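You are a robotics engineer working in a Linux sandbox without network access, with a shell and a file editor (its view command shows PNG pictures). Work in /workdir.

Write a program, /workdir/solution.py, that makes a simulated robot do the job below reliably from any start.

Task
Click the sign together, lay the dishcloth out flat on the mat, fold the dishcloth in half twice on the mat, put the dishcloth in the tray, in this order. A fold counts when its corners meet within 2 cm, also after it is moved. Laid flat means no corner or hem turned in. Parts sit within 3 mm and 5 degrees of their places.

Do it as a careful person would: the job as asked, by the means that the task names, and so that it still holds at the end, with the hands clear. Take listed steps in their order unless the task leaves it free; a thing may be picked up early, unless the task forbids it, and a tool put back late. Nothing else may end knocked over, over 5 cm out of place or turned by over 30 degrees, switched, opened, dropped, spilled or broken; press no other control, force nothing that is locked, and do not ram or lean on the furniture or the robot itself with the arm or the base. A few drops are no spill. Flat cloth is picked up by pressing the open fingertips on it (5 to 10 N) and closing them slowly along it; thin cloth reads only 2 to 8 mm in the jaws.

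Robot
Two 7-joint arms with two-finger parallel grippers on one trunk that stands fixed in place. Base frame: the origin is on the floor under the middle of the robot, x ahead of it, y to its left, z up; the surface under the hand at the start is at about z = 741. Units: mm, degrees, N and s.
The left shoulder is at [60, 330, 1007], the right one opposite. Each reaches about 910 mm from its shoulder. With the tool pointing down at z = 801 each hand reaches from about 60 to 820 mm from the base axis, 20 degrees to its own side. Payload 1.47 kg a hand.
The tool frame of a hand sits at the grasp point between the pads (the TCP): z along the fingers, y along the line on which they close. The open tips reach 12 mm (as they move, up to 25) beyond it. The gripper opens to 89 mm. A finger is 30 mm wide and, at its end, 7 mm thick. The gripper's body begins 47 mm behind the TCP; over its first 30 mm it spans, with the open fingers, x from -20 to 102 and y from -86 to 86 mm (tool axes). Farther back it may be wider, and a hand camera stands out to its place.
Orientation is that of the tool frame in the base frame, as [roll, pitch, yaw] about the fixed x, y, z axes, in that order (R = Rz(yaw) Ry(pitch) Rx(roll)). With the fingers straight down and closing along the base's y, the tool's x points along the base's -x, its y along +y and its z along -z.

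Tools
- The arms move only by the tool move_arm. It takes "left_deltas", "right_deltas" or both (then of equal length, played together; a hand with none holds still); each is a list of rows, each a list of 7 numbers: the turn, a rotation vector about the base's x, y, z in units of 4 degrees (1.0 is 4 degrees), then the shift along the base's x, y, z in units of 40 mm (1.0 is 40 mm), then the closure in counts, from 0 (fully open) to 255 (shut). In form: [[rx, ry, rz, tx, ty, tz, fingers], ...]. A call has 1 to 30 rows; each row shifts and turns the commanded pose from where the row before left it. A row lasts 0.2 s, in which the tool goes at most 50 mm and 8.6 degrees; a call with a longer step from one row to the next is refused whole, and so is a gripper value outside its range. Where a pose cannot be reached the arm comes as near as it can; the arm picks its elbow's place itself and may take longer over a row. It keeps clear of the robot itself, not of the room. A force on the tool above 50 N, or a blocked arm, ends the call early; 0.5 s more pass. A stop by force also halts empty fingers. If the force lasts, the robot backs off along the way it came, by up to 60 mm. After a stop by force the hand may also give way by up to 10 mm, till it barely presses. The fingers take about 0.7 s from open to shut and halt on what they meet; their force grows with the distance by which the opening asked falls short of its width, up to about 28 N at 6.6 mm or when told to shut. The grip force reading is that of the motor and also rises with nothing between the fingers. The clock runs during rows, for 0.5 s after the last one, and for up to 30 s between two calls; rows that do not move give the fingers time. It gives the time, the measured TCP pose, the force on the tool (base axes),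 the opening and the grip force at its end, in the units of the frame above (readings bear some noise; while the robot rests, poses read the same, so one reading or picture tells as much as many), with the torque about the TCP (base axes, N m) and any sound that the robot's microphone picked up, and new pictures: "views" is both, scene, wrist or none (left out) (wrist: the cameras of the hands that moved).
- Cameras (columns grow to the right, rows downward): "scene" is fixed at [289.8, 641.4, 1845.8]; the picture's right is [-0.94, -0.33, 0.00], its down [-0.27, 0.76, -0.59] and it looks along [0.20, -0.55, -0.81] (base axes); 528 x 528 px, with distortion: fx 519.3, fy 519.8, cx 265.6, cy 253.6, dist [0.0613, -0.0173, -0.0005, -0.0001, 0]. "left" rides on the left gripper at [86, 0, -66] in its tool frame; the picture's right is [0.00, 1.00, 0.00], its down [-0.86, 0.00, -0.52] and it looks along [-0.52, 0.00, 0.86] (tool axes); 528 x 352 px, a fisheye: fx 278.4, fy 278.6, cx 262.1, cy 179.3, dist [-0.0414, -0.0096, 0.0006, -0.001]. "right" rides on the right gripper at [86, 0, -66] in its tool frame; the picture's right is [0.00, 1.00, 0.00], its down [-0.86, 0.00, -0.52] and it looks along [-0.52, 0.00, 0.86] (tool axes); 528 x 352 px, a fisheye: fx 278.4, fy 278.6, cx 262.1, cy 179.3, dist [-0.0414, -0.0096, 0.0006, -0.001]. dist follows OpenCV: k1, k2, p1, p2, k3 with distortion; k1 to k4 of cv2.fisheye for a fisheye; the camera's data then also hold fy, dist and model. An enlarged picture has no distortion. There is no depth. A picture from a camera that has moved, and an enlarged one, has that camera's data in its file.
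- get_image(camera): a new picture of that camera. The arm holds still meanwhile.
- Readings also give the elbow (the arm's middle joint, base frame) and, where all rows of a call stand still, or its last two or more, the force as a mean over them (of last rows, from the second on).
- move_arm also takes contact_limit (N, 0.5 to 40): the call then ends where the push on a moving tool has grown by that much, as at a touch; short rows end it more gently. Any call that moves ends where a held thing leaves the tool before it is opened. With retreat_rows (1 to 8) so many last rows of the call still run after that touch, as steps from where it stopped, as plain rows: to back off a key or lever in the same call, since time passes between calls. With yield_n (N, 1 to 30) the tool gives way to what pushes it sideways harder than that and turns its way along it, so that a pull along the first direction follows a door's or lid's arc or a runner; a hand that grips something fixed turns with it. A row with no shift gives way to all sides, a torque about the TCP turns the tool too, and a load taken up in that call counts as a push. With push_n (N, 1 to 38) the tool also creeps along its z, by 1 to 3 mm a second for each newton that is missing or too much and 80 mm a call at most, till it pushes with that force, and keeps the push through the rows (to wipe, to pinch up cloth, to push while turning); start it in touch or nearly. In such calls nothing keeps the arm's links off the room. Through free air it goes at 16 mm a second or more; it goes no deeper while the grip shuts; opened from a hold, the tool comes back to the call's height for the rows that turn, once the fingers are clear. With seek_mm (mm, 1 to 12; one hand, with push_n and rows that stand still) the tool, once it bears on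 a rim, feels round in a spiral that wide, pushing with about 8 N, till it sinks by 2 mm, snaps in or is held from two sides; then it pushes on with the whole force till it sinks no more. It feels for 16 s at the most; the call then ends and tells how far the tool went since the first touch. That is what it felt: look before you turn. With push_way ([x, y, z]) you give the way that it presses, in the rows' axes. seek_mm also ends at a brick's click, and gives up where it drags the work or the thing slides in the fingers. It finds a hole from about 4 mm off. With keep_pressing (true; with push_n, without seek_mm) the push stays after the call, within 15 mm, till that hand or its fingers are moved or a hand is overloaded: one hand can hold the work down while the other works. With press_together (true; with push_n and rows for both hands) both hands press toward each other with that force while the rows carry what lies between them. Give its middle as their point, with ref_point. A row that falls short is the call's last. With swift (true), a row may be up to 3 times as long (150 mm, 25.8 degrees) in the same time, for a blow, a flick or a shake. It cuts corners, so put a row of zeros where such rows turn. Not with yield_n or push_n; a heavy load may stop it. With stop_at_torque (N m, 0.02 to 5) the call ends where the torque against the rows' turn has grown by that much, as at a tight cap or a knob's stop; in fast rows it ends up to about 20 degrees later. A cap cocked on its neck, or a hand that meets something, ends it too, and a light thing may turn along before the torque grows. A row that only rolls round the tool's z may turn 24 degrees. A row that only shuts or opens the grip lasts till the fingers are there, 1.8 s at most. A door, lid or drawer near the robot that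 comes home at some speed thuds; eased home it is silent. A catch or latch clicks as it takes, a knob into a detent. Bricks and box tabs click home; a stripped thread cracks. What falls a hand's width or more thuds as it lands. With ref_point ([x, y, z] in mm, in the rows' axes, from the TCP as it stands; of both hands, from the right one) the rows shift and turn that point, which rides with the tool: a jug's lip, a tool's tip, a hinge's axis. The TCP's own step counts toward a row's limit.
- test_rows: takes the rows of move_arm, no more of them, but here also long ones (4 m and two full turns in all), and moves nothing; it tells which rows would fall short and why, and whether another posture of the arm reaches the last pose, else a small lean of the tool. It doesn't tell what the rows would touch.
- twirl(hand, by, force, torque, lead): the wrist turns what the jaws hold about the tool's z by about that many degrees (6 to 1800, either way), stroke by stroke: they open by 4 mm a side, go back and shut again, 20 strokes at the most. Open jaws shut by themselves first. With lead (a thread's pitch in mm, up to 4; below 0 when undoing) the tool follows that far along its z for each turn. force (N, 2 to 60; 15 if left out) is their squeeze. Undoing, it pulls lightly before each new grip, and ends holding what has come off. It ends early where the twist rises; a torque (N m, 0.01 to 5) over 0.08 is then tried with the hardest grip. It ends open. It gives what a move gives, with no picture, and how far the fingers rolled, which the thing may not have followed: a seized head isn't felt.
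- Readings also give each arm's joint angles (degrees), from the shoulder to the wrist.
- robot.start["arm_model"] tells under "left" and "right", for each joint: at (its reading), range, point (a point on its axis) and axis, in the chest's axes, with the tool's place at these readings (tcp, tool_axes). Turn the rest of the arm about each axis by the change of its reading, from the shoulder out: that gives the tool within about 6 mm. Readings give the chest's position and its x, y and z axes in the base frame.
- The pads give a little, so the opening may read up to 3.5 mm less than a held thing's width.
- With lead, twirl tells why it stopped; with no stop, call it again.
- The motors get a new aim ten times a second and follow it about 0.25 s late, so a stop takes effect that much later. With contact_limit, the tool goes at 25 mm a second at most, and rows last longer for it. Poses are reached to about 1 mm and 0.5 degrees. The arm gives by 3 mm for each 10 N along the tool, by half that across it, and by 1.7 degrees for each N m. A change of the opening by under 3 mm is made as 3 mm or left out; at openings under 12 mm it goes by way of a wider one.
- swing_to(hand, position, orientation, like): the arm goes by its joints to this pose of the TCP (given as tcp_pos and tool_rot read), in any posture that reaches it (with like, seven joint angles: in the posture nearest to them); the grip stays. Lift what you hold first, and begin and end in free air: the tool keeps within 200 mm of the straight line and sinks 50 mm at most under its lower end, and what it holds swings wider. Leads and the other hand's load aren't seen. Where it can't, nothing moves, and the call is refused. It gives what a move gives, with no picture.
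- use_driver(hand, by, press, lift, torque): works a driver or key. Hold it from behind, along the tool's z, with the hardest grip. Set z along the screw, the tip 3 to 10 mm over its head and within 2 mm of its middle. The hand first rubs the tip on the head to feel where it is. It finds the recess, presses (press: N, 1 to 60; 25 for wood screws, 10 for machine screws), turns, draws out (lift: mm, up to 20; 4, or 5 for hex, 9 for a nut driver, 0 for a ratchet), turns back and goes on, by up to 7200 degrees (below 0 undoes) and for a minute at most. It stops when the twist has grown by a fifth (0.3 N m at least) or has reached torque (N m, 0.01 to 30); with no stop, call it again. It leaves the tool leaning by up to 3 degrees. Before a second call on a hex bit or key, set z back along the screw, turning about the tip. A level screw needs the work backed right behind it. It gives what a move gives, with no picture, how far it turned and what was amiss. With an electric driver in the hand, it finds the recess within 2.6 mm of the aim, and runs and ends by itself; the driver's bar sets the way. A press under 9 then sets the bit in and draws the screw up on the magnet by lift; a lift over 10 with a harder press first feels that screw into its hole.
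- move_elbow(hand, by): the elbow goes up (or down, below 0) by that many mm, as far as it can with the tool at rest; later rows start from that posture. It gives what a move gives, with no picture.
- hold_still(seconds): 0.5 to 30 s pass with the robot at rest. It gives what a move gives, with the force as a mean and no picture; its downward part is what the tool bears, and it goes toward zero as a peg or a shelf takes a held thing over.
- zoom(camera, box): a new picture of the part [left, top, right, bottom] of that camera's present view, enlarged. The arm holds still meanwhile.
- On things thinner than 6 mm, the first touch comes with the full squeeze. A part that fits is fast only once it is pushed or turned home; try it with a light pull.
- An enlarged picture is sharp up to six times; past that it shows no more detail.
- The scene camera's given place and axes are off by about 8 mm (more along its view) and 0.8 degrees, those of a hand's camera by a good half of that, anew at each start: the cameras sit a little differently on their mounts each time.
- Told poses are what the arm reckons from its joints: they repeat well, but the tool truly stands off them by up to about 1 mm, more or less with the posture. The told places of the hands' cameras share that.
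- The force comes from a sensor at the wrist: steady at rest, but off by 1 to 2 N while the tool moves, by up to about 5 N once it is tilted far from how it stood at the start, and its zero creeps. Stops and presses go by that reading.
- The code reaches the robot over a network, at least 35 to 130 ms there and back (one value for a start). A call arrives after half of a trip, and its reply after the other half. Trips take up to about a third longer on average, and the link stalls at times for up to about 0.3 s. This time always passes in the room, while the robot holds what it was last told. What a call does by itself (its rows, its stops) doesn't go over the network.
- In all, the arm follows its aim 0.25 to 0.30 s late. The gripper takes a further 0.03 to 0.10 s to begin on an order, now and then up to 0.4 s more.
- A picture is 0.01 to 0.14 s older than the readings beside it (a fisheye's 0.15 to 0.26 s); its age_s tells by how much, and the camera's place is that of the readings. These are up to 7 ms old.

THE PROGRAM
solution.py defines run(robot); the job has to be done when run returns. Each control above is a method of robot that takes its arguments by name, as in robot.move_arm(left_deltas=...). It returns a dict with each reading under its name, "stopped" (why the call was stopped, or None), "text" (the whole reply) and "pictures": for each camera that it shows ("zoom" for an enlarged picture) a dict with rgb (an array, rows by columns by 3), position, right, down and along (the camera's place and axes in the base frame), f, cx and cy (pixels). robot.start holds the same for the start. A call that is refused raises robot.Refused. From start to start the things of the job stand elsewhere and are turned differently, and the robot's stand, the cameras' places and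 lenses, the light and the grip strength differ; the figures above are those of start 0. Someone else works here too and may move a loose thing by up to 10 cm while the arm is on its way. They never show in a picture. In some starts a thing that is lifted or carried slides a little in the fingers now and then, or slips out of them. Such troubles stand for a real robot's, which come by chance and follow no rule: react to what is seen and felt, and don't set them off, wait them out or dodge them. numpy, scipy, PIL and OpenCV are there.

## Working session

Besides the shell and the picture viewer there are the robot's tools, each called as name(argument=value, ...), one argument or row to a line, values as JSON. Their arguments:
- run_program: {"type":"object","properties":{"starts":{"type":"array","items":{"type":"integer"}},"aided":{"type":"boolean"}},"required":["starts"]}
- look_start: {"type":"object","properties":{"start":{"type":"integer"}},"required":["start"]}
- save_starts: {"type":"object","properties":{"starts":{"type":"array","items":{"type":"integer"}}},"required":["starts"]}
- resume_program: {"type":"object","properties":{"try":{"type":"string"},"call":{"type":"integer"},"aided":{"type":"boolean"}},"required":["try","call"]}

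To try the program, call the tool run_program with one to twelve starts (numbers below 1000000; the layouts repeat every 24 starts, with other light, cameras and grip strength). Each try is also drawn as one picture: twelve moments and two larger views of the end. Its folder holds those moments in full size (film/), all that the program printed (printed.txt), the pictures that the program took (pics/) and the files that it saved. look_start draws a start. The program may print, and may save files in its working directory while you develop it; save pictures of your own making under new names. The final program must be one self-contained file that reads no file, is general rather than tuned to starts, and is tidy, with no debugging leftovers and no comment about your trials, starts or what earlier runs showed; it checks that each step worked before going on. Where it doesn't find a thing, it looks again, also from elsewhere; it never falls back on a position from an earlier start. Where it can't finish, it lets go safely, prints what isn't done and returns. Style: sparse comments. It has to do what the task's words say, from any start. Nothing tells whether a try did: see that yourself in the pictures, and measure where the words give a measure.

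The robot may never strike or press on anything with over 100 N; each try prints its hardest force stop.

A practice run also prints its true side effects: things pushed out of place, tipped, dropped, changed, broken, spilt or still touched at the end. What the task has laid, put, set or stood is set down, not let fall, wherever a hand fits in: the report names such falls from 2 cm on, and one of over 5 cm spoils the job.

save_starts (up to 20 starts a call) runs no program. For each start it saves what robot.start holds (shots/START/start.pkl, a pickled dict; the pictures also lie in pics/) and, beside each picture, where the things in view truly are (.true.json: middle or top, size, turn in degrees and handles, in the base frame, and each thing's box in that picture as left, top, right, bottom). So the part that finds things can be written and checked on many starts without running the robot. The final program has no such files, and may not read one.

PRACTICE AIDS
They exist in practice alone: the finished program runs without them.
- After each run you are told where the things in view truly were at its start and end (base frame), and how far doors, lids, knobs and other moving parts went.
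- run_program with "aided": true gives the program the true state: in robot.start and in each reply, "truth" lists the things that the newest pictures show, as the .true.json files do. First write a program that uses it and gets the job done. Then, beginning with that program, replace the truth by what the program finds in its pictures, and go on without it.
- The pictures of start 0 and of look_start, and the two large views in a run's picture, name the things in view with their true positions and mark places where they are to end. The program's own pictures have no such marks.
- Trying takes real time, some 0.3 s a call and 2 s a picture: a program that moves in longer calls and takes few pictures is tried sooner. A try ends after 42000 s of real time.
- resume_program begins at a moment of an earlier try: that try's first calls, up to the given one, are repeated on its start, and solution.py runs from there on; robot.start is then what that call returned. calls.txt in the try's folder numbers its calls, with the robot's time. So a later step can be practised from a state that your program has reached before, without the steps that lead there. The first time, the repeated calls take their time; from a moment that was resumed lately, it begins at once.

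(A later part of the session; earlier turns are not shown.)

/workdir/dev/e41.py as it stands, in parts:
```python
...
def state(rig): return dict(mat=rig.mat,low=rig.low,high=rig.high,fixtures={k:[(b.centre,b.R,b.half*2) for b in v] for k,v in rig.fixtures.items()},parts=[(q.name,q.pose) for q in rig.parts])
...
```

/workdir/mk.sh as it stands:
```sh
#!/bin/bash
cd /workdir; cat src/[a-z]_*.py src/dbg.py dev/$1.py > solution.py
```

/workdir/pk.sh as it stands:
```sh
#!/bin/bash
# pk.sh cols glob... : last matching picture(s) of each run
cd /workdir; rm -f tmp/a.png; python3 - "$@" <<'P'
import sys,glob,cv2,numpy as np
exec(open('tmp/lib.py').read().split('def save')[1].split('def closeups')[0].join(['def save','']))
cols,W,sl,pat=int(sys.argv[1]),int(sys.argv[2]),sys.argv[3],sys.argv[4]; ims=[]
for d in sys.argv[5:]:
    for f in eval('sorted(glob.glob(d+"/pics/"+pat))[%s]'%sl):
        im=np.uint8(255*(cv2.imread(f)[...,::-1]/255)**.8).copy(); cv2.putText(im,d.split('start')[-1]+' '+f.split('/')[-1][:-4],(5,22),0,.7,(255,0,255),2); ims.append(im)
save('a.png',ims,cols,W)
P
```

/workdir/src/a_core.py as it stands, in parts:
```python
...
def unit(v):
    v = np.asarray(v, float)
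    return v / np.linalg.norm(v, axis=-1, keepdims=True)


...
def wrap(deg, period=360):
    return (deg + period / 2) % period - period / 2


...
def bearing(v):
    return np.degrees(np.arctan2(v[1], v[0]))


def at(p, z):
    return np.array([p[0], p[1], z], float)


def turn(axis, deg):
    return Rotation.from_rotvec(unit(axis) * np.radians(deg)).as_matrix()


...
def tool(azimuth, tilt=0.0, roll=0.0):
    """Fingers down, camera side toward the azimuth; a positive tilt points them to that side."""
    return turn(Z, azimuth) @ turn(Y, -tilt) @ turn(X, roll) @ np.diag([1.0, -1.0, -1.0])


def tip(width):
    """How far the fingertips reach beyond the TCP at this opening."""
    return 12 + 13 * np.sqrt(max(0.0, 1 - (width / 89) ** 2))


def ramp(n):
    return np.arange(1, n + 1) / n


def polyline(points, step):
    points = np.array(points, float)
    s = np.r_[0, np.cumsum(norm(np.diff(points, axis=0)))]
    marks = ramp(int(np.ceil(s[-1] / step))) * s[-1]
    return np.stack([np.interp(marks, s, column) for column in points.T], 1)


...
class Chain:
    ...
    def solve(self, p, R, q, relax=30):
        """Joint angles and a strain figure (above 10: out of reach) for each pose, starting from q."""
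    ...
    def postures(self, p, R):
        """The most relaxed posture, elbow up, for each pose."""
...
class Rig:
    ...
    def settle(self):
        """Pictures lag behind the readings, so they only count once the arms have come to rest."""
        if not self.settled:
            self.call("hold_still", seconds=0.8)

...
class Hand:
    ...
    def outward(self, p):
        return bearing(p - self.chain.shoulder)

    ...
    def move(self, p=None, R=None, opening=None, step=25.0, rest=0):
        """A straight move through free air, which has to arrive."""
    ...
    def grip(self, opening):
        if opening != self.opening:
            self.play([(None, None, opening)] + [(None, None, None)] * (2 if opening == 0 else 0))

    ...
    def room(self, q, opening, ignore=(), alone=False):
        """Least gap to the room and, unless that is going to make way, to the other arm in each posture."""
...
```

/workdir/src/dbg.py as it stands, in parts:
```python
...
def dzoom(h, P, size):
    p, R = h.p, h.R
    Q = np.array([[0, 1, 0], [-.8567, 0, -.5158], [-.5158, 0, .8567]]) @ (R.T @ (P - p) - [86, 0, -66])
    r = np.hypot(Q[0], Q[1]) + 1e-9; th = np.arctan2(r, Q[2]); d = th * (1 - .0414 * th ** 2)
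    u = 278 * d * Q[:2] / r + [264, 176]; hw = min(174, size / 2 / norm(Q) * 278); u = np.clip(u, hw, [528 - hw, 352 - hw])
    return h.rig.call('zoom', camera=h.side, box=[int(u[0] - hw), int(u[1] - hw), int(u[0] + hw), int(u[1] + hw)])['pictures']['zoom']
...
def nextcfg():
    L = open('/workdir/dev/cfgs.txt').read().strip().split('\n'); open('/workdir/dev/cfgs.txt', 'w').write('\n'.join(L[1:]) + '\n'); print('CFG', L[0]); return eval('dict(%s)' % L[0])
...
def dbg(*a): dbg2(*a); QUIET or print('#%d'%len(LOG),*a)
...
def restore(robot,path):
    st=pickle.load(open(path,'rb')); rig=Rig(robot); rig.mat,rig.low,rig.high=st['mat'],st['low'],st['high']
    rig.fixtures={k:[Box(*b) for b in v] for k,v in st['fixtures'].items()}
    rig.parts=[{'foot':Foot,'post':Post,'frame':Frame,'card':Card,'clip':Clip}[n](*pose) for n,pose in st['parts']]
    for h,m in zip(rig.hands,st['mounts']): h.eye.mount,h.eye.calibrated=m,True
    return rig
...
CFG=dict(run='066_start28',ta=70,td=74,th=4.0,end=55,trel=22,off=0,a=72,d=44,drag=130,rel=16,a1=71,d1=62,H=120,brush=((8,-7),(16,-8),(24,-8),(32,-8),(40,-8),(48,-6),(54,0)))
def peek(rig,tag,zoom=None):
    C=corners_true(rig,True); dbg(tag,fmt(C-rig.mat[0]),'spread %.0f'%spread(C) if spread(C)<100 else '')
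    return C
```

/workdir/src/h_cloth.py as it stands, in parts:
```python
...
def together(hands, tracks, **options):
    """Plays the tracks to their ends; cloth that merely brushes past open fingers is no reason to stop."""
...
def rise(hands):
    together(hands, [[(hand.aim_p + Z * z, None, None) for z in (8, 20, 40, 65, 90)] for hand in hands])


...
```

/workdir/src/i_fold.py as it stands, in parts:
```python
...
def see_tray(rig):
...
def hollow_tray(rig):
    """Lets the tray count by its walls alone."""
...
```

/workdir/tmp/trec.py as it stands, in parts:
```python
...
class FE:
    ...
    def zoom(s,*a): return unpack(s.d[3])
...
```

resume_program(
  try="066_start35",
  call=139,
  aided=true,
)

```text
start 35: the program ran to its end; ended at 407 s after 100 calls; force stops 0; side effects: none; picture: runs/096_start35/film.png
truly, at the start (base frame, mm): card frame middle [715.0, -44.0, 768.0], turned 104.0 degrees; offer card middle [625.0, 317.0, 778.0], turned -119.0 degrees; header clip middle [758.0, 407.0, 755.0], turned -20.0 degrees; sign post middle [694.0, -169.0, 749.0], turned -71.0 degrees; sign post middle [615.0, 53.0, 750.0], turned -17.0 degrees; dishcloth middle [400.0, 460.0, 739.0], its own corners [[233.0, 651.0, 740.0], [225.0, 379.0, 673.0], [556.0, 276.0, 742.0], [623.0, 549.0, 741.0]], 99% lying open; mat top [440.0, 50.0, 741.0], turned -90.0 degrees; show tray top [565.0, -367.0, 744.0], turned -94.0 degrees; tray middle [565.0, -367.0, 771.0], turned -94.0 degrees; card block middle [623.0, 318.0, 750.0], turned -119.0 degrees; sign foot middle [665.0, 150.0, 752.0], turned -90.0 degrees
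truly, at the end (base frame, mm): card frame middle [715.0, -44.0, 768.0], turned 104.0 degrees; offer card middle [625.0, 317.0, 778.0], turned -119.0 degrees; header clip middle [758.0, 407.0, 755.0], turned -20.0 degrees; sign post middle [694.0, -169.0, 749.0], turned -71.0 degrees; sign post middle [615.0, 53.0, 750.0], turned -17.0 degrees; dishcloth middle [587.0, -368.0, 751.0], its own corners [[671.0, -434.0, 745.0], [672.0, -427.0, 745.0], [672.0, -433.0, 752.0], [675.0, -438.0, 747.0]], 25% lying open; mat top [440.0, 50.0, 741.0], turned -90.0 degrees; show tray top [565.0, -367.0, 744.0], turned -94.0 degrees; tray middle [565.0, -367.0, 771.0], turned -94.0 degrees; stock carton middle [870.0, -470.0, 795.0], turned -90.0 degrees
CFG run='066_start35',stage='flat'
#13 FLAT shear [3.4 0.4] seen [4.4 4.4]
#19 pinch [2.4, 2.4]
#34 strip match 0.95 area 1.00 yaw 90.0 true [[-42,-211,2],[-42,-203,1],[-39,193,1],[-43,192,2]] err [[-1,1],[-1,9],[4,-3],[0,-4]]
#45 scoop 7.1 4.8
#53 dragged [[-49,-80,2],[-47,-73,1],[-10,301,49],[-25,305,58]] 
#53 rest 90.0 0.87 [-50,-81,0] aim [24,-13,41]
#74 quarter match 0.98 area 1.04 yaw 88.0 true [[-48,-73,2],[-47,-65,1],[-42,-61,6],[-52,-77,4]] err [[5,1],[6,9],[11,13],[1,-3]]
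#75 folded [[-48,-73,2],[-47,-65,1],[-42,-61,6],[-52,-77,4]] spread 19
#86 scoop 6.8 6.8
#89 laid 6.8
#99 tray match 0.81 area 0.91 yaw -8.0 true [[231,-486,4],[232,-479,4],[232,-485,11],[235,-490,6]] err [[-12,15],[-11,22],[-11,16],[-8,11]]
#100 done [[231,-486,4],[232,-479,4],[232,-485,11],[235,-490,6]] spread 12
```

resume_program(
  try="066_start28",
  call=148,
  aided=true,
)

```text
start 28: the program ran to its end; ended at 462 s after 100 calls; force stops 0; side effects: none; picture: runs/097_start28/film.png
truly, at the start (base frame, mm): card frame middle [619.0, -209.0, 769.0], turned 18.0 degrees; offer card middle [644.0, 78.0, 778.0], turned -92.0 degrees; header clip middle [706.0, 148.0, 755.0], turned 96.0 degrees; sign post middle [659.0, -328.0, 749.0], turned 115.0 degrees; sign post middle [742.0, -320.0, 749.0], turned -153.0 degrees; dishcloth middle [402.0, 270.0, 739.0], its own corners [[249.0, 472.0, 741.0], [223.0, 204.0, 671.0], [547.0, 77.0, 742.0], [631.0, 345.0, 741.0]], 100% lying open; mat top [440.0, -150.0, 741.0], turned -90.0 degrees; show tray top [490.0, -585.0, 744.0], turned -92.0 degrees; card block middle [642.0, 78.0, 750.0], turned -92.0 degrees; sign foot middle [665.0, -50.0, 752.0], turned -90.0 degrees
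truly, at the end (base frame, mm): card frame middle [620.0, -209.0, 769.0], turned 18.0 degrees; offer card middle [644.0, 78.0, 778.0], turned -92.0 degrees; header clip middle [706.0, 148.0, 755.0], turned 96.0 degrees; sign post middle [659.0, -328.0, 749.0], turned 115.0 degrees; sign post middle [742.0, -320.0, 749.0], turned -153.0 degrees; dishcloth middle [510.0, -593.0, 751.0], its own corners [[604.0, -648.0, 746.0], [604.0, -645.0, 745.0], [602.0, -653.0, 758.0], [607.0, -653.0, 747.0]], 26% lying open; mat top [440.0, -150.0, 741.0], turned -90.0 degrees; show tray top [490.0, -585.0, 744.0], turned -92.0 degrees; tray middle [490.0, -585.0, 771.0], turned -92.0 degrees
CFG run='066_start28',stage='flat'
#12 FLAT shear [ 4.9 -6.1] seen [ 5.1 -1.4]
#20 pinch [2.6, 2.6]
#35 strip match 0.95 area 0.99 yaw 90.0 true [[-41,-202,2],[-40,-195,1],[-38,198,1],[-44,200,3]] err [[3,3],[4,10],[5,-2],[-1,0]]
#45 scoop 8.0 6.4
#51 dragged [[-47,-77,2],[-45,-71,1],[-24,309,44],[-28,314,49]] 
#51 rest 90.0 0.92 [-48,-78,0] aim [25,-10,41]
#75 quarter match 0.98 area 1.03 yaw 87.5 true [[-46,-69,2],[-44,-62,1],[-48,-56,8],[-52,-67,4]] err [[7,-2],[9,5],[5,11],[1,0]]
#76 folded [[-46,-69,2],[-44,-62,1],[-48,-56,8],[-52,-67,4]] spread 14
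#86 scoop 7.7 7.0
#89 laid 6.4
#99 tray match 0.85 area 0.92 yaw 0.0 true [[164,-500,5],[164,-497,4],[162,-505,17],[167,-505,6]] err [[-8,14],[-8,17],[-10,9],[-5,9]]
#100 done [[164,-500,5],[164,-497,4],[162,-505,17],[167,-505,6]] spread 15
```

```bash
cd /workdir; ./pk.sh 3 1300 ":" "*_zoom.png" runs/095_start33 runs/096_start35 runs/097_start28
```

```text
(no output)
```

View /workdir/tmp/a.png

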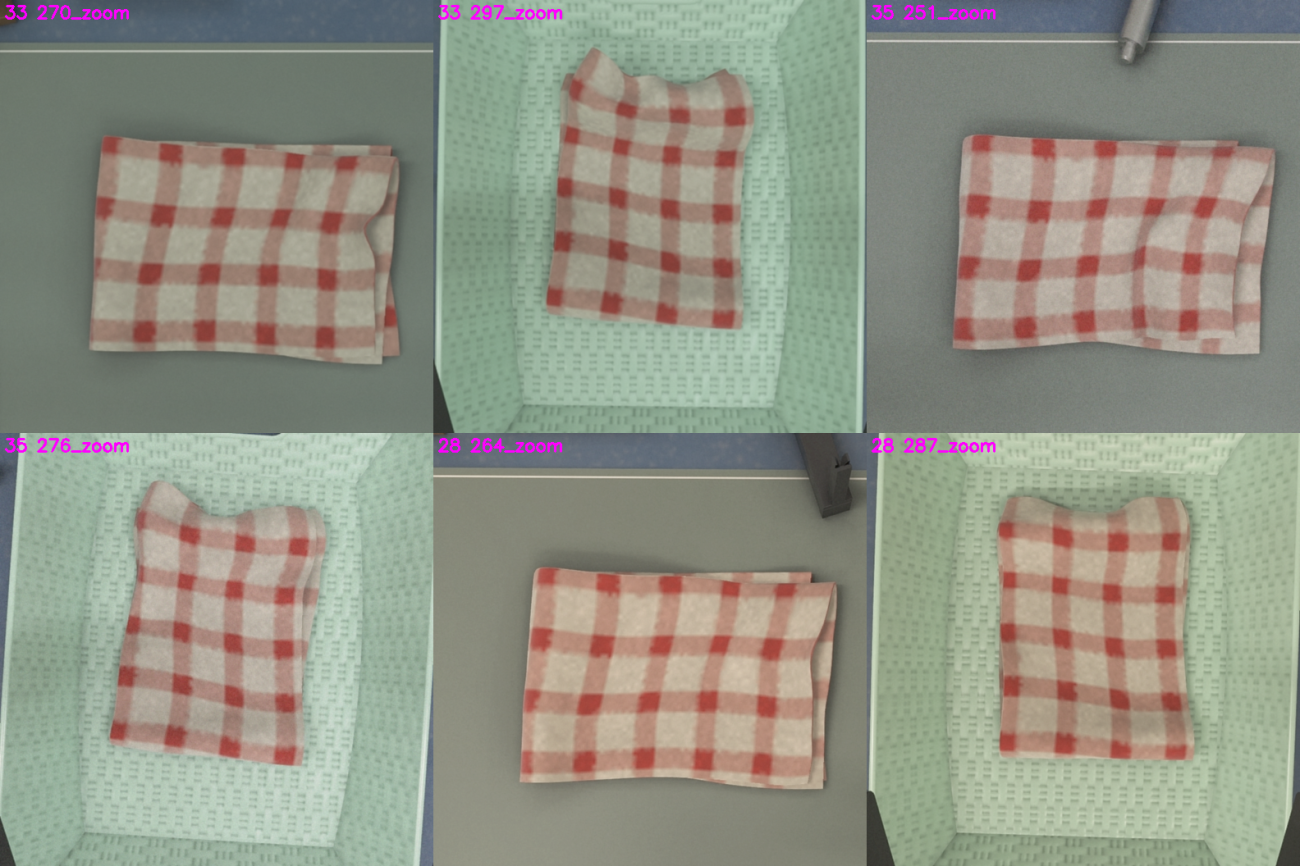

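```bash
cd /workdir; for r in 095_start33 096_start35 097_start28; do echo $r; tail -16 runs/$r/calls.txt | head -8 | tr '\n' ';'; echo; done; cat > dev/e52.py <<'E'
def run(robot):
    c=CFG; c.update(nextcfg()); rig=restore(robot,'/workdir/runs/%s/state.pkl'%CFG['run'])
    hand=rig.right; R=hand.aim_R; out=unit(at(R[:,1],0)); out*=np.sign(out[0]); side=np.cross(Z,out); p=at(hand.p,744)-out*85/4
    R=tool(bearing(R[:,0]))
    dbg('p',p-rig.mat[0],out); peek(rig,'start')
    for w,d,s,n in c['pats']:
        P=p+out*d+side*s
        hand.grip(w); hand.move(P+Z*(tip(w)+45),R); hand.move(P+Z*(tip(w)+14),step=8)
        together([hand],[[(None,None,None)]*8],push_n=n); dbg('pat',round(hand.p[2]-tip(w)-744,1),hand.force)
        hand.move(hand.aim_p+Z*45,step=10); peek(rig,'patted')
    see_tray(rig); rig.right.eye.zoom(at(rig.fixtures['tray'][0].centre,745),300); peek(rig,'end')
E
./mk.sh e52; cat > dev/cfgs.txt <<'E'
run='066_start33',pats=[(0,32,-50,8),(0,32,50,8)]
run='066_start28',pats=[(0,32,-50,8),(0,32,50,8)]
E
```

```text
095_start33
243 409.7 s move_arm;244 410.5 s move_arm;245 413.9 s move_arm;246 419.9 s move_arm;247 425.9 s move_arm;248 427.9 s move_arm;249 429.5 s move_arm;250 430.5 s move_arm;
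096_start35
224 378.0 s move_arm;225 378.8 s move_arm;226 381.4 s move_arm;227 387.2 s move_arm;228 393.2 s move_arm;229 395.2 s move_arm;230 396.7 s move_arm;231 397.8 s move_arm;
097_start28
233 430.8 s move_arm;234 431.7 s move_arm;235 434.4 s move_arm;236 440.9 s move_arm;237 447.0 s move_arm;238 449.1 s move_arm;239 450.8 s move_arm;240 451.7 s move_arm;
```

resume_program(
  try="095_start33",
  call=250,
  aided=true,
)

```text
start 33: the program ran to its end; ended at 458 s after 25 calls; force stops 0; side effects: none; picture: runs/098_start33/film.png
truly, at the start (base frame, mm): card frame middle [617.0, -348.0, 769.0], turned 26.0 degrees; offer card middle [626.0, 85.0, 778.0], turned -78.0 degrees; header clip middle [719.0, 137.0, 755.0], turned -104.0 degrees; sign post middle [661.0, -264.0, 749.0], turned -124.0 degrees; sign post middle [740.0, -372.0, 749.0], turned -28.0 degrees; dishcloth middle [470.0, 277.0, 741.0], its own corners [[259.0, 416.0, 741.0], [270.0, 134.0, 741.0], [672.0, 145.0, 741.0], [661.0, 426.0, 741.0]], 100% lying open; mat top [440.0, -150.0, 741.0], turned -90.0 degrees; show tray top [560.0, -562.0, 744.0], turned -90.0 degrees; tray middle [560.0, -562.0, 771.0], turned -90.0 degrees
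truly, at the end (base frame, mm): card frame middle [617.0, -348.0, 769.0], turned 26.0 degrees; offer card middle [626.0, 85.0, 778.0], turned -78.0 degrees; header clip middle [719.0, 137.0, 755.0], turned -104.0 degrees; sign post middle [661.0, -264.0, 749.0], turned -124.0 degrees; sign post middle [740.0, -372.0, 749.0], turned -28.0 degrees; dishcloth middle [582.0, -563.0, 750.0], its own corners [[682.0, -611.0, 745.0], [674.0, -621.0, 745.0], [666.0, -633.0, 748.0], [664.0, -619.0, 751.0]], 26% lying open; mat top [440.0, -150.0, 741.0], turned -90.0 degrees; show tray top [560.0, -562.0, 744.0], turned -90.0 degrees; tray middle [560.0, -562.0, 772.0], turned -90.0 degrees; stock carton middle [870.0, -670.0, 795.0], turned -90.0 degrees
CFG run='066_start33',pats=[(0,32,-50,8),(0,32,50,8)]
#2 p [ 178.95 -413.74    3.  ] [1. 0. 0.]
#3 start [[236,-470,4],[229,-475,4],[224,-479,26],[224,-471,19]] spread 27
#7 pat 4.4 [-0.8  0.   7.2]
#10 patted [[241,-461,4],[233,-473,4],[223,-480,6],[222,-470,8]] spread 26
#13 pat 4.3 [-1.9  0.1  8.2]
#16 patted [[242,-463,4],[234,-473,4],[226,-485,7],[224,-471,10]] spread 27
#25 end [[242,-463,4],[234,-473,4],[226,-485,7],[224,-471,10]] spread 27
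```

resume_program(
  try="097_start28",
  call=240,
  aided=true,
)

```text
start 28: the program ran to its end; ended at 484 s after 26 calls; force stops 0; side effects: none; picture: runs/099_start28/film.png
truly, at the start (base frame, mm): card frame middle [619.0, -209.0, 769.0], turned 18.0 degrees; offer card middle [644.0, 78.0, 778.0], turned -92.0 degrees; header clip middle [706.0, 148.0, 755.0], turned 96.0 degrees; sign post middle [659.0, -328.0, 749.0], turned 115.0 degrees; sign post middle [742.0, -320.0, 749.0], turned -153.0 degrees; dishcloth middle [402.0, 270.0, 739.0], its own corners [[249.0, 472.0, 741.0], [223.0, 204.0, 671.0], [547.0, 77.0, 742.0], [631.0, 345.0, 741.0]], 100% lying open; mat top [440.0, -150.0, 741.0], turned -90.0 degrees; show tray top [490.0, -585.0, 744.0], turned -92.0 degrees; card block middle [642.0, 78.0, 750.0], turned -92.0 degrees; sign foot middle [665.0, -50.0, 752.0], turned -90.0 degrees
truly, at the end (base frame, mm): card frame middle [620.0, -209.0, 769.0], turned 18.0 degrees; offer card middle [644.0, 78.0, 778.0], turned -92.0 degrees; header clip middle [706.0, 148.0, 755.0], turned 96.0 degrees; sign post middle [659.0, -328.0, 749.0], turned 115.0 degrees; sign post middle [742.0, -320.0, 749.0], turned -153.0 degrees; dishcloth middle [512.0, -593.0, 749.0], its own corners [[611.0, -652.0, 747.0], [606.0, -650.0, 745.0], [604.0, -658.0, 750.0], [612.0, -659.0, 748.0]], 28% lying open; mat top [440.0, -150.0, 741.0], turned -90.0 degrees; show tray top [490.0, -585.0, 744.0], turned -92.0 degrees; tray middle [490.0, -585.0, 772.0], turned -92.0 degrees
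CFG run='066_start28',pats=[(0,32,-50,8),(0,32,50,8)]
#2 p [ 104.96 -440.1     3.  ] [ 1.   -0.03  0.  ]
#3 start [[164,-500,5],[164,-497,4],[162,-505,17],[167,-505,6]] spread 15
#7 pat 4.4 [-2.1  0.7  7.7]
#10 patted [[171,-504,6],[165,-502,4],[164,-509,9],[172,-510,7]] spread 11
#13 pat 3.7 [-2.  -0.4  8.1]
#16 patted [[171,-504,6],[166,-502,4],[164,-510,9],[172,-511,7]] spread 11
#26 end [[171,-504,6],[166,-502,4],[164,-510,9],[172,-511,7]] spread 11
```

```bash
cd /workdir; ls -ld --time-style=full-iso runs/09* | awk '{print $7,$9}'; ./pk.sh 2 900 ":" "*_zoom.png" runs/098_start33 runs/099_start28
```

```text
09:07:28.796453559 runs/090_start33
09:13:15.472468181 runs/091_start33
09:17:48.428479694 runs/092_start33
09:19:05.824482958 runs/093_start33
09:21:47.820489791 runs/094_start33
09:26:34.232501871 runs/095_start33
09:37:59.316530767 runs/096_start35
09:49:42.344560420 runs/097_start28
11:19:05.212786616 runs/098_start33
11:27:52.600808861 runs/099_start28
```

View /workdir/tmp/a.png

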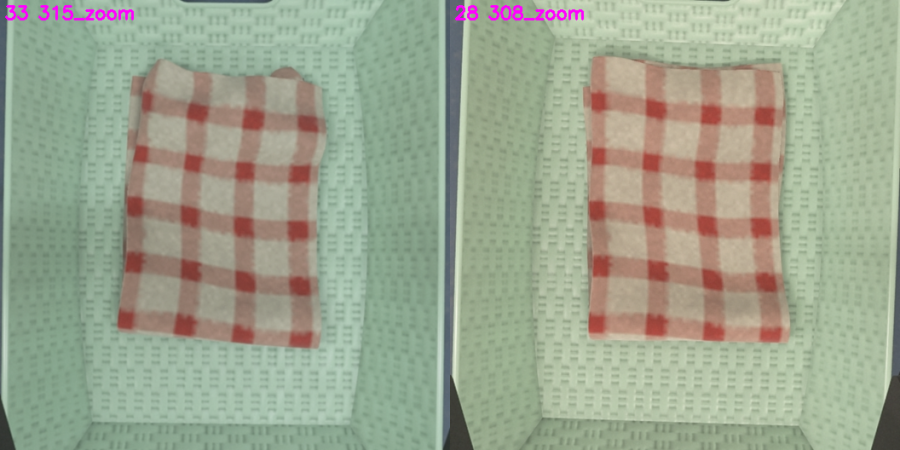

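```bash
cd /workdir; for r in runs/06[2-6]_* runs/089* runs/09[5-9]*; do echo $r $(stat -c %y $r/calls.txt | cut -c12-19) $(ls -tr $r/pics 2>/dev/null | head -1) $(stat -c %y $r/pics/$(ls -tr $r/pics | head -1) | cut -c12-19) $(stat -c %y $r/pics/$(ls -tr $r/pics | tail -1) | cut -c12-19) $(tail -1 $r/calls.txt); done; cat src/i_fold.py | sed -n '28,130p'
```

```text
runs/062_start48 00:00:00 2892 4473.3 s swing_to
runs/062_start49 00:00:00 3959 6058.3 s swing_to
runs/062_start52 00:00:00 378_zoom.png 00:00:00 00:00:00 336 511.1 s swing_to
runs/062_start54 00:00:00 1766 2589.2 s swing_to
runs/062_start56 00:00:00 402_zoom.png 00:00:00 00:00:00 360 553.0 s swing_to
runs/062_start57 00:00:00 3710 5655.2 s swing_to
runs/063_start48 00:00:00 525_zoom.png 00:00:00 00:00:00 478 665.8 s swing_to
runs/063_start49 00:00:00 439_zoom.png 00:00:00 00:00:00 397 584.4 s swing_to
runs/063_start54 00:00:00 499_zoom.png 00:00:00 00:00:00 456 629.8 s swing_to
runs/063_start57 00:00:00 426_zoom.png 00:00:00 00:00:00 384 567.8 s swing_to
runs/064_start28 00:00:00 215_right.png 00:00:00 00:00:00 191 335.8 s swing_to
runs/064_start33 00:00:00 210_right.png 00:00:00 00:00:00 189 306.4 s swing_to
runs/064_start35 00:00:00 216_right.png 00:00:00 00:00:00 194 313.1 s swing_to
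runs/064_start45 00:00:00 213_right.png 00:00:00 00:00:00 190 328.8 s swing_to
runs/065_start28 00:00:00 194_right.png 00:00:00 00:00:00 162 284.5 s swing_to
runs/065_start33 00:00:00 163_right.png 00:00:00 00:00:00 139 219.2 s swing_to
runs/065_start35 00:00:00 138_right.png 00:00:00 00:00:00 121 188.9 s swing_to
runs/065_start39 00:00:00 163_right.png 00:00:00 00:00:00 136 239.0 s swing_to
runs/065_start42 00:00:00 167_right.png 00:00:00 00:00:00 141 220.6 s swing_to
runs/065_start45 00:00:00 184_right.png 00:00:00 00:00:00 155 265.8 s swing_to
runs/066_start28 00:00:00 233_scene.png 00:00:00 00:00:00 198 366.5 s swing_to
runs/066_start33 00:00:00 213_scene.png 00:00:00 00:00:00 183 315.3 s swing_to
runs/066_start35 00:00:00 218_scene.png 00:00:00 00:00:00 188 320.4 s swing_to
runs/066_start42 00:00:00 136_left.png 00:00:00 00:00:00 119 188.5 s swing_to
runs/089_start33 00:00:00 272_scene.png 00:00:00 00:00:00 235 407.8 s get_image
runs/095_start33 00:00:00 298_scene.png 00:00:00 00:00:00 258 439.4 s get_image
runs/096_start35 00:00:00 277_scene.png 00:00:00 00:00:00 239 406.7 s get_image
runs/097_start28 00:00:00 288_scene.png 00:00:00 00:00:00 248 462.2 s get_image
runs/098_start33 00:00:00 316_scene.png 00:00:00 00:00:00 275 458.1 s get_image
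runs/099_start28 00:00:00 309_scene.png 00:00:00 00:00:00 266 483.5 s get_image

def scoop_place(cloth, end, inset, bite):
    """Where the tool starts to scoop this end of the cloth, so far in from its open side."""
    side = cloth.edge(1, 1, end * (cloth.size[0] / 2 - 35)) - inset
    return cloth.point((cloth.edge(0, end, side, 25) - end * (bite / 2 - 4), side)) + Z * (tip(bite + 8) + 2)


def scoop(stance, outward, bite, thickness):
    """Takes all layers at an edge: one finger holds them down while the other, bearing on the mat, sweeps them up."""
    hand, opening, (p, R), axis = stance.hand, bite + 8, stance.track[0], np.cross(outward, Z)
    roll = np.degrees(thickness / (opening + 7))
    approach([stance], opening)
    hand.play(hand.line(R=turn(axis, -roll) @ R) + [(None, None, None)] * 3)
    idle, unloaded = hand.torque, hand.force
    for _ in range(5):
        together([hand], [[(None, turn(axis, -roll) @ R, None)] * 6], push_n=11)
        load = hand.force - unloaded
        lever = (1000 * (hand.torque - idle) @ axis - tip(opening) * load @ outward) / max(load[2], 3)
        dbg2('lever %.1f roll %.2f' % (lever, roll), hand.p)
        if abs(lever - 5) < 4:
            break
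        roll += (5 - lever) / 29
    start = hand.aim_p
    sweep = [(start - outward * opening / 2 * t, turn(axis, -roll - 2.2 * t) @ R, opening * (1 - t)) for t in ramp(10)]
    together([hand], [sweep + [(None, None, 0)] * 6], push_n=11)
    w = float(hand.width)
    hand.move(hand.aim_p + Z * 30 - outward * 3, R, step=8)
    dbg('scoop', w, float(hand.width))


def fold_across(rig, strip):
    """Scoops up the left end, draws the strip along and turns that end over onto the other."""
    c = CFG
    hand, along = rig.left, strip.R[:, 0]
    p = scoop_place(strip, 1, c['a'], c['d'])
    choices = stances(hand, [[(p + along * d, tool(bearing(along) + spin)) for d in (0, 130, -230)] for spin in (90, -90)], 56)
    scoop(easiest(choices), along, c['d'], 1.6)
    R = hand.aim_R
    hand.move(hand.aim_p + along * c['drag'] + Z * 10, step=14)
    tail = strip.point((c['drag'] - 200 - c['d'] / 4, 0))
    rest = Cloth(rig, look_down(rig.right, tail), QUARTER, tail[1] + 200)
    rig.right.park()
    C = peek(rig, 'dragged')
    side = rest.edge(1, 1, -65) - c['a1']
    end = rest.point((rest.edge(0, -1, side + 20, 40) + c['d1'], side)) + Z * (c['rel'] + tip(0))
    dbg('rest', rest.yaw, round(rest.match, 2), fmt(rest.corners[3] - rig.mat[0]), 'aim', fmt(end - rig.mat[0]))
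    begin, twist = hand.aim_p, wrap(rest.yaw - strip.yaw, 180)
    together([hand], [[(begin + (end - begin) * (1 - cos(180 * t)) / 2 + Z * c['H'] * sin(180 * t), turn(Z, twist * t) @ R, None)
                       for t in ramp(28)]])
    # The outer finger stays put as a backstop while the end unrolls, then brushes over it.
    release = [(end - along * w / 2, None, w) for w in (12, 20, 30, 40, 50, 60, 70, 70)]
    brush = [(end - along * (35 + d) + Z * z, None, None) for d, z in c['brush']]
    together([hand], [release + brush])
    rise([hand])


def see_tray(rig):
    rig.left.park()
    tray = rig.fixtures["tray"][0]
    views = [view for d in (-70, 70) for view in look_down(rig.right, at(tray.centre, TABLE) + tray.R[:, 0] * d)]
    if views:
        find_tray(rig, Chart(views))
    return views


@contextlib.contextmanager
def hollow_tray(rig):
    """Lets the tray count by its walls alone."""
    tray = rig.fixtures["tray"][0]
    rig.fixtures["tray"] = [Box(tray.centre + tray.R[:, axis] * sign * (tray.half[axis] - 10), tray.R,
                                np.where(np.arange(3) == axis, 20, 2 * tray.half)) for axis in (0, 1) for sign in (1, -1)]
    try:
        yield tray
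    finally:
        rig.fixtures["tray"] = [tray]


def put_away(rig, quarter):
    """Scoops up the cloth by its open end and lays it into the tray, drawing its other end over the rim."""
    c = CFG
    hand, outward = rig.right, -quarter.R[:, 0]
    p, hang = scoop_place(quarter, -1, c['ta'], c['td']), 215 - c['td']
    path = polyline([(-235, hang + 75), (-235, hang + 35), (-150, hang + 30), (-90, hang - 25), (c['end'], c['trel'])], 14)
    with hollow_tray(rig) as tray:
        ahead, floor = tray.R[:, 0], at(tray.centre, 744) + tray.R[:, 1] * c['off']
        stance = easiest(stances(hand, [[(p, tool(bearing(outward) + spin))] * 15
                                        + [(floor + ahead * d + Z * (z + 25), tool(bearing(ahead) + spin)) for d, z in path]
                                        for spin in (90, -90)], 80))
    scoop(stance, outward, c['td'], c['th'])
    start = hand.aim_p
    together([hand], [[(start + Z * z - outward * d, None, None) for d, z in polyline([(0, 0), (40, hang + 10)], 16)]])
    hand.move(*stance.track[15], step=22, rest=4)
    together([hand], [[(p, R, None) for p, R in stance.track[16:]]])
    dbg('laid', float(hand.width))
    start = hand.aim_p
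    together([hand], [[(start + ahead * w / 4, None, w) for w in (25, 40, 55, 70, 85, 85, 85)]])
    rise([hand])ls: cannot access 'runs/062_start48/pics': No such file or directory
stat: cannot statx 'runs/062_start48/pics/': No such file or directory
ls: cannot access 'runs/062_start48/pics': No such file or directory
stat: cannot statx 'runs/062_start48/pics/': No such file or directory
ls: cannot access 'runs/062_start49/pics': No such file or directory
stat: cannot statx 'runs/062_start49/pics/': No such file or directory
ls: cannot access 'runs/062_start49/pics': No such file or directory
stat: cannot statx 'runs/062_start49/pics/': No such file or directory
ls: cannot access 'runs/062_start54/pics': No such file or directory
stat: cannot statx 'runs/062_start54/pics/': No such file or directory
ls: cannot access 'runs/062_start54/pics': No such file or directory
stat: cannot statx 'runs/062_start54/pics/': No such file or directory
ls: cannot access 'runs/062_start57/pics': No such file or directory
stat: cannot statx 'runs/062_start57/pics/': No such file or directory
ls: cannot access 'runs/062_start57/pics': No such file or directory
stat: cannot statx 'runs/062_start57/pics/': No such file or directory
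```

```bash
cd /workdir; ls -ld --time-style=full-iso runs/0[5-8]* | awk '{print substr($7,1,8),$9}' | sed -n '18,60p' | tr '\n' ' '; ls runs/097_start28 | head -20
```

```text
02:56:22 runs/060_start32 02:57:35 runs/060_start33 02:58:23 runs/060_start35 02:55:42 runs/060_start48 02:57:28 runs/060_start51 02:57:04 runs/060_start53 02:58:31 runs/060_start55 02:57:18 runs/060_start58 03:09:05 runs/061_start30 03:09:34 runs/061_start36 03:09:25 runs/061_start38 03:09:30 runs/061_start39 03:09:39 runs/061_start40 03:09:44 runs/061_start42 03:10:05 runs/061_start43 03:09:17 runs/061_start45 03:09:31 runs/061_start46 03:12:12 runs/061_start61 03:09:15 runs/061_start65 03:09:09 runs/061_start68 05:23:27 runs/062_start48 05:23:27 runs/062_start49 03:26:20 runs/062_start52 05:23:28 runs/062_start54 03:27:08 runs/062_start56 05:23:28 runs/062_start57 05:38:19 runs/063_start48 05:37:12 runs/063_start49 05:37:23 runs/063_start54 05:36:37 runs/063_start57 05:55:12 runs/064_start28 05:54:50 runs/064_start33 05:54:47 runs/064_start35 05:55:03 runs/064_start45 06:03:41 runs/065_start28 06:02:40 runs/065_start33 06:02:02 runs/065_start35 06:02:56 runs/065_start39 06:02:51 runs/065_start42 06:03:23 runs/065_start45 06:13:06 runs/066_start28 06:12:53 runs/066_start33 06:12:24 runs/066_start35 calls.txt
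film
film.png
log.txt
pics
printed.txt
solution.py
```

```bash
cd /workdir; cat > dev/e53.py <<'E'
def run(robot):
    c=CFG; c.update(tilt=45,end=30,w=34,pull=70,pz=0); c.update(nextcfg()); rig=restore(robot,'/workdir/runs/%s/state.pkl'%CFG['run'])
    hand=rig.right; R=hand.aim_R; outward=unit(at(R[:,1],0)); outward*=-np.sign(outward[1]); hang=215-c['td']
    with hollow_tray(rig) as tray:
        ahead=-tray.R[:,0]; floor=at(tray.centre,744); axis=np.cross(Z,ahead)
        level=turn(Z,wrap(bearing(ahead)-bearing(outward)))@R; leaning=turn(axis,c['tilt'])@level
        path=polyline([(-150,hang+75),(-115,hang+5),(-60,hang-30),(c['end'],c['trel'])],14)
        track=[(floor+ahead*d+Z*z-leaning[:,2]*25,leaning) for d,z in path]
        q,strain=hand.chain.solve(np.array([t[0] for t in track]),np.array([t[1] for t in track]),np.tile(hand.chain.postures(*track[0])[0],(len(track),1)),6)
        dbg('strain',strain.max(),'room',hand.room(q,c['w'],alone=True).min(),'dir',leaning[:,2],'q',hand.q,q[0])
    hand.move(*track[0],step=22,rest=4)
    together([hand],[[(p,R,None) for p,R in track[1:]]]); peek(rig,'laid'); rig.settle(); dzoom(hand,hand.p,220)
    start=hand.aim_p; up=np.cross(axis,leaning[:,2]); up*=np.sign(up[2])
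    together([hand],[[(start+up*(w-6)/2,None,w) for w in (14,22,c['w'],c['w'])]]); rig.settle(); dzoom(hand,hand.p,220); start=hand.aim_p
    together([hand],[[(start+ahead*c['pull']*t/2+Z*c['pz']*t/2,None,None) for t in ramp(4)]]); rig.settle(); dzoom(hand,hand.p,220)
    together([hand],[[(start+ahead*c['pull']*(1+t)/2+Z*c['pz']*(1+t)/2+Z*12*t,None,None) for t in ramp(4)]]); rig.settle(); dzoom(hand,hand.p,220)
    rise([hand]); peek(rig,'done'); see_tray(rig); rig.right.eye.zoom(at(rig.fixtures['tray'][0].centre,745),300)
E
./mk.sh e53; cat > dev/cfgs.txt <<'E'
run='066_start33'
E
```

```text
(no output)
```

resume_program(
  try="095_start33",
  call=245,
  aided=true,
)

```text
start 33: the program ran to its end; ended at 445 s after 26 calls; force stops 0; side effects: none; picture: runs/100_start33/film.png
truly, at the start (base frame, mm): card frame middle [617.0, -348.0, 769.0], turned 26.0 degrees; offer card middle [626.0, 85.0, 778.0], turned -78.0 degrees; header clip middle [719.0, 137.0, 755.0], turned -104.0 degrees; sign post middle [661.0, -264.0, 749.0], turned -124.0 degrees; sign post middle [740.0, -372.0, 749.0], turned -28.0 degrees; dishcloth middle [470.0, 277.0, 741.0], its own corners [[259.0, 416.0, 741.0], [270.0, 134.0, 741.0], [672.0, 145.0, 741.0], [661.0, 426.0, 741.0]], 100% lying open; mat top [440.0, -150.0, 741.0], turned -90.0 degrees; show tray top [560.0, -562.0, 744.0], turned -90.0 degrees; tray middle [560.0, -562.0, 771.0], turned -90.0 degrees
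truly, at the end (base frame, mm): card frame middle [617.0, -348.0, 769.0], turned 26.0 degrees; offer card middle [626.0, 85.0, 778.0], turned -78.0 degrees; header clip middle [719.0, 137.0, 755.0], turned -104.0 degrees; sign post middle [661.0, -264.0, 749.0], turned -124.0 degrees; sign post middle [740.0, -372.0, 749.0], turned -28.0 degrees; dishcloth middle [566.0, -559.0, 751.0], its own corners [[468.0, -503.0, 745.0], [484.0, -499.0, 745.0], [465.0, -499.0, 749.0], [463.0, -499.0, 747.0]], 26% lying open; mat top [440.0, -150.0, 741.0], turned -90.0 degrees; show tray top [560.0, -562.0, 744.0], turned -90.0 degrees; tray middle [560.0, -562.0, 772.0], turned -90.0 degrees; stock carton middle [870.0, -670.0, 795.0], turned -90.0 degrees
CFG run='066_start33'
#2 strain 3.021118963191953 room 11.240508888990576 dir [ 0.7   0.   -0.71] q [ 26.9   1.2   3.2 118.4  -0.2  60.7  32.8] [-28.79  18.28   9.42 109.83  51.26  15.25  23.31]
#5 laid [[57,-372,9],[65,-367,4],[54,-354,26],[54,-358,25]] spread 28
#18 done [[28,-355,4],[44,-351,4],[25,-351,8],[23,-351,6]] spread 21
```

```bash
cd /workdir; ./pk.sh 5 1800 ":" "*_zoom.png" runs/100_start33
```

```text
(no output)
```

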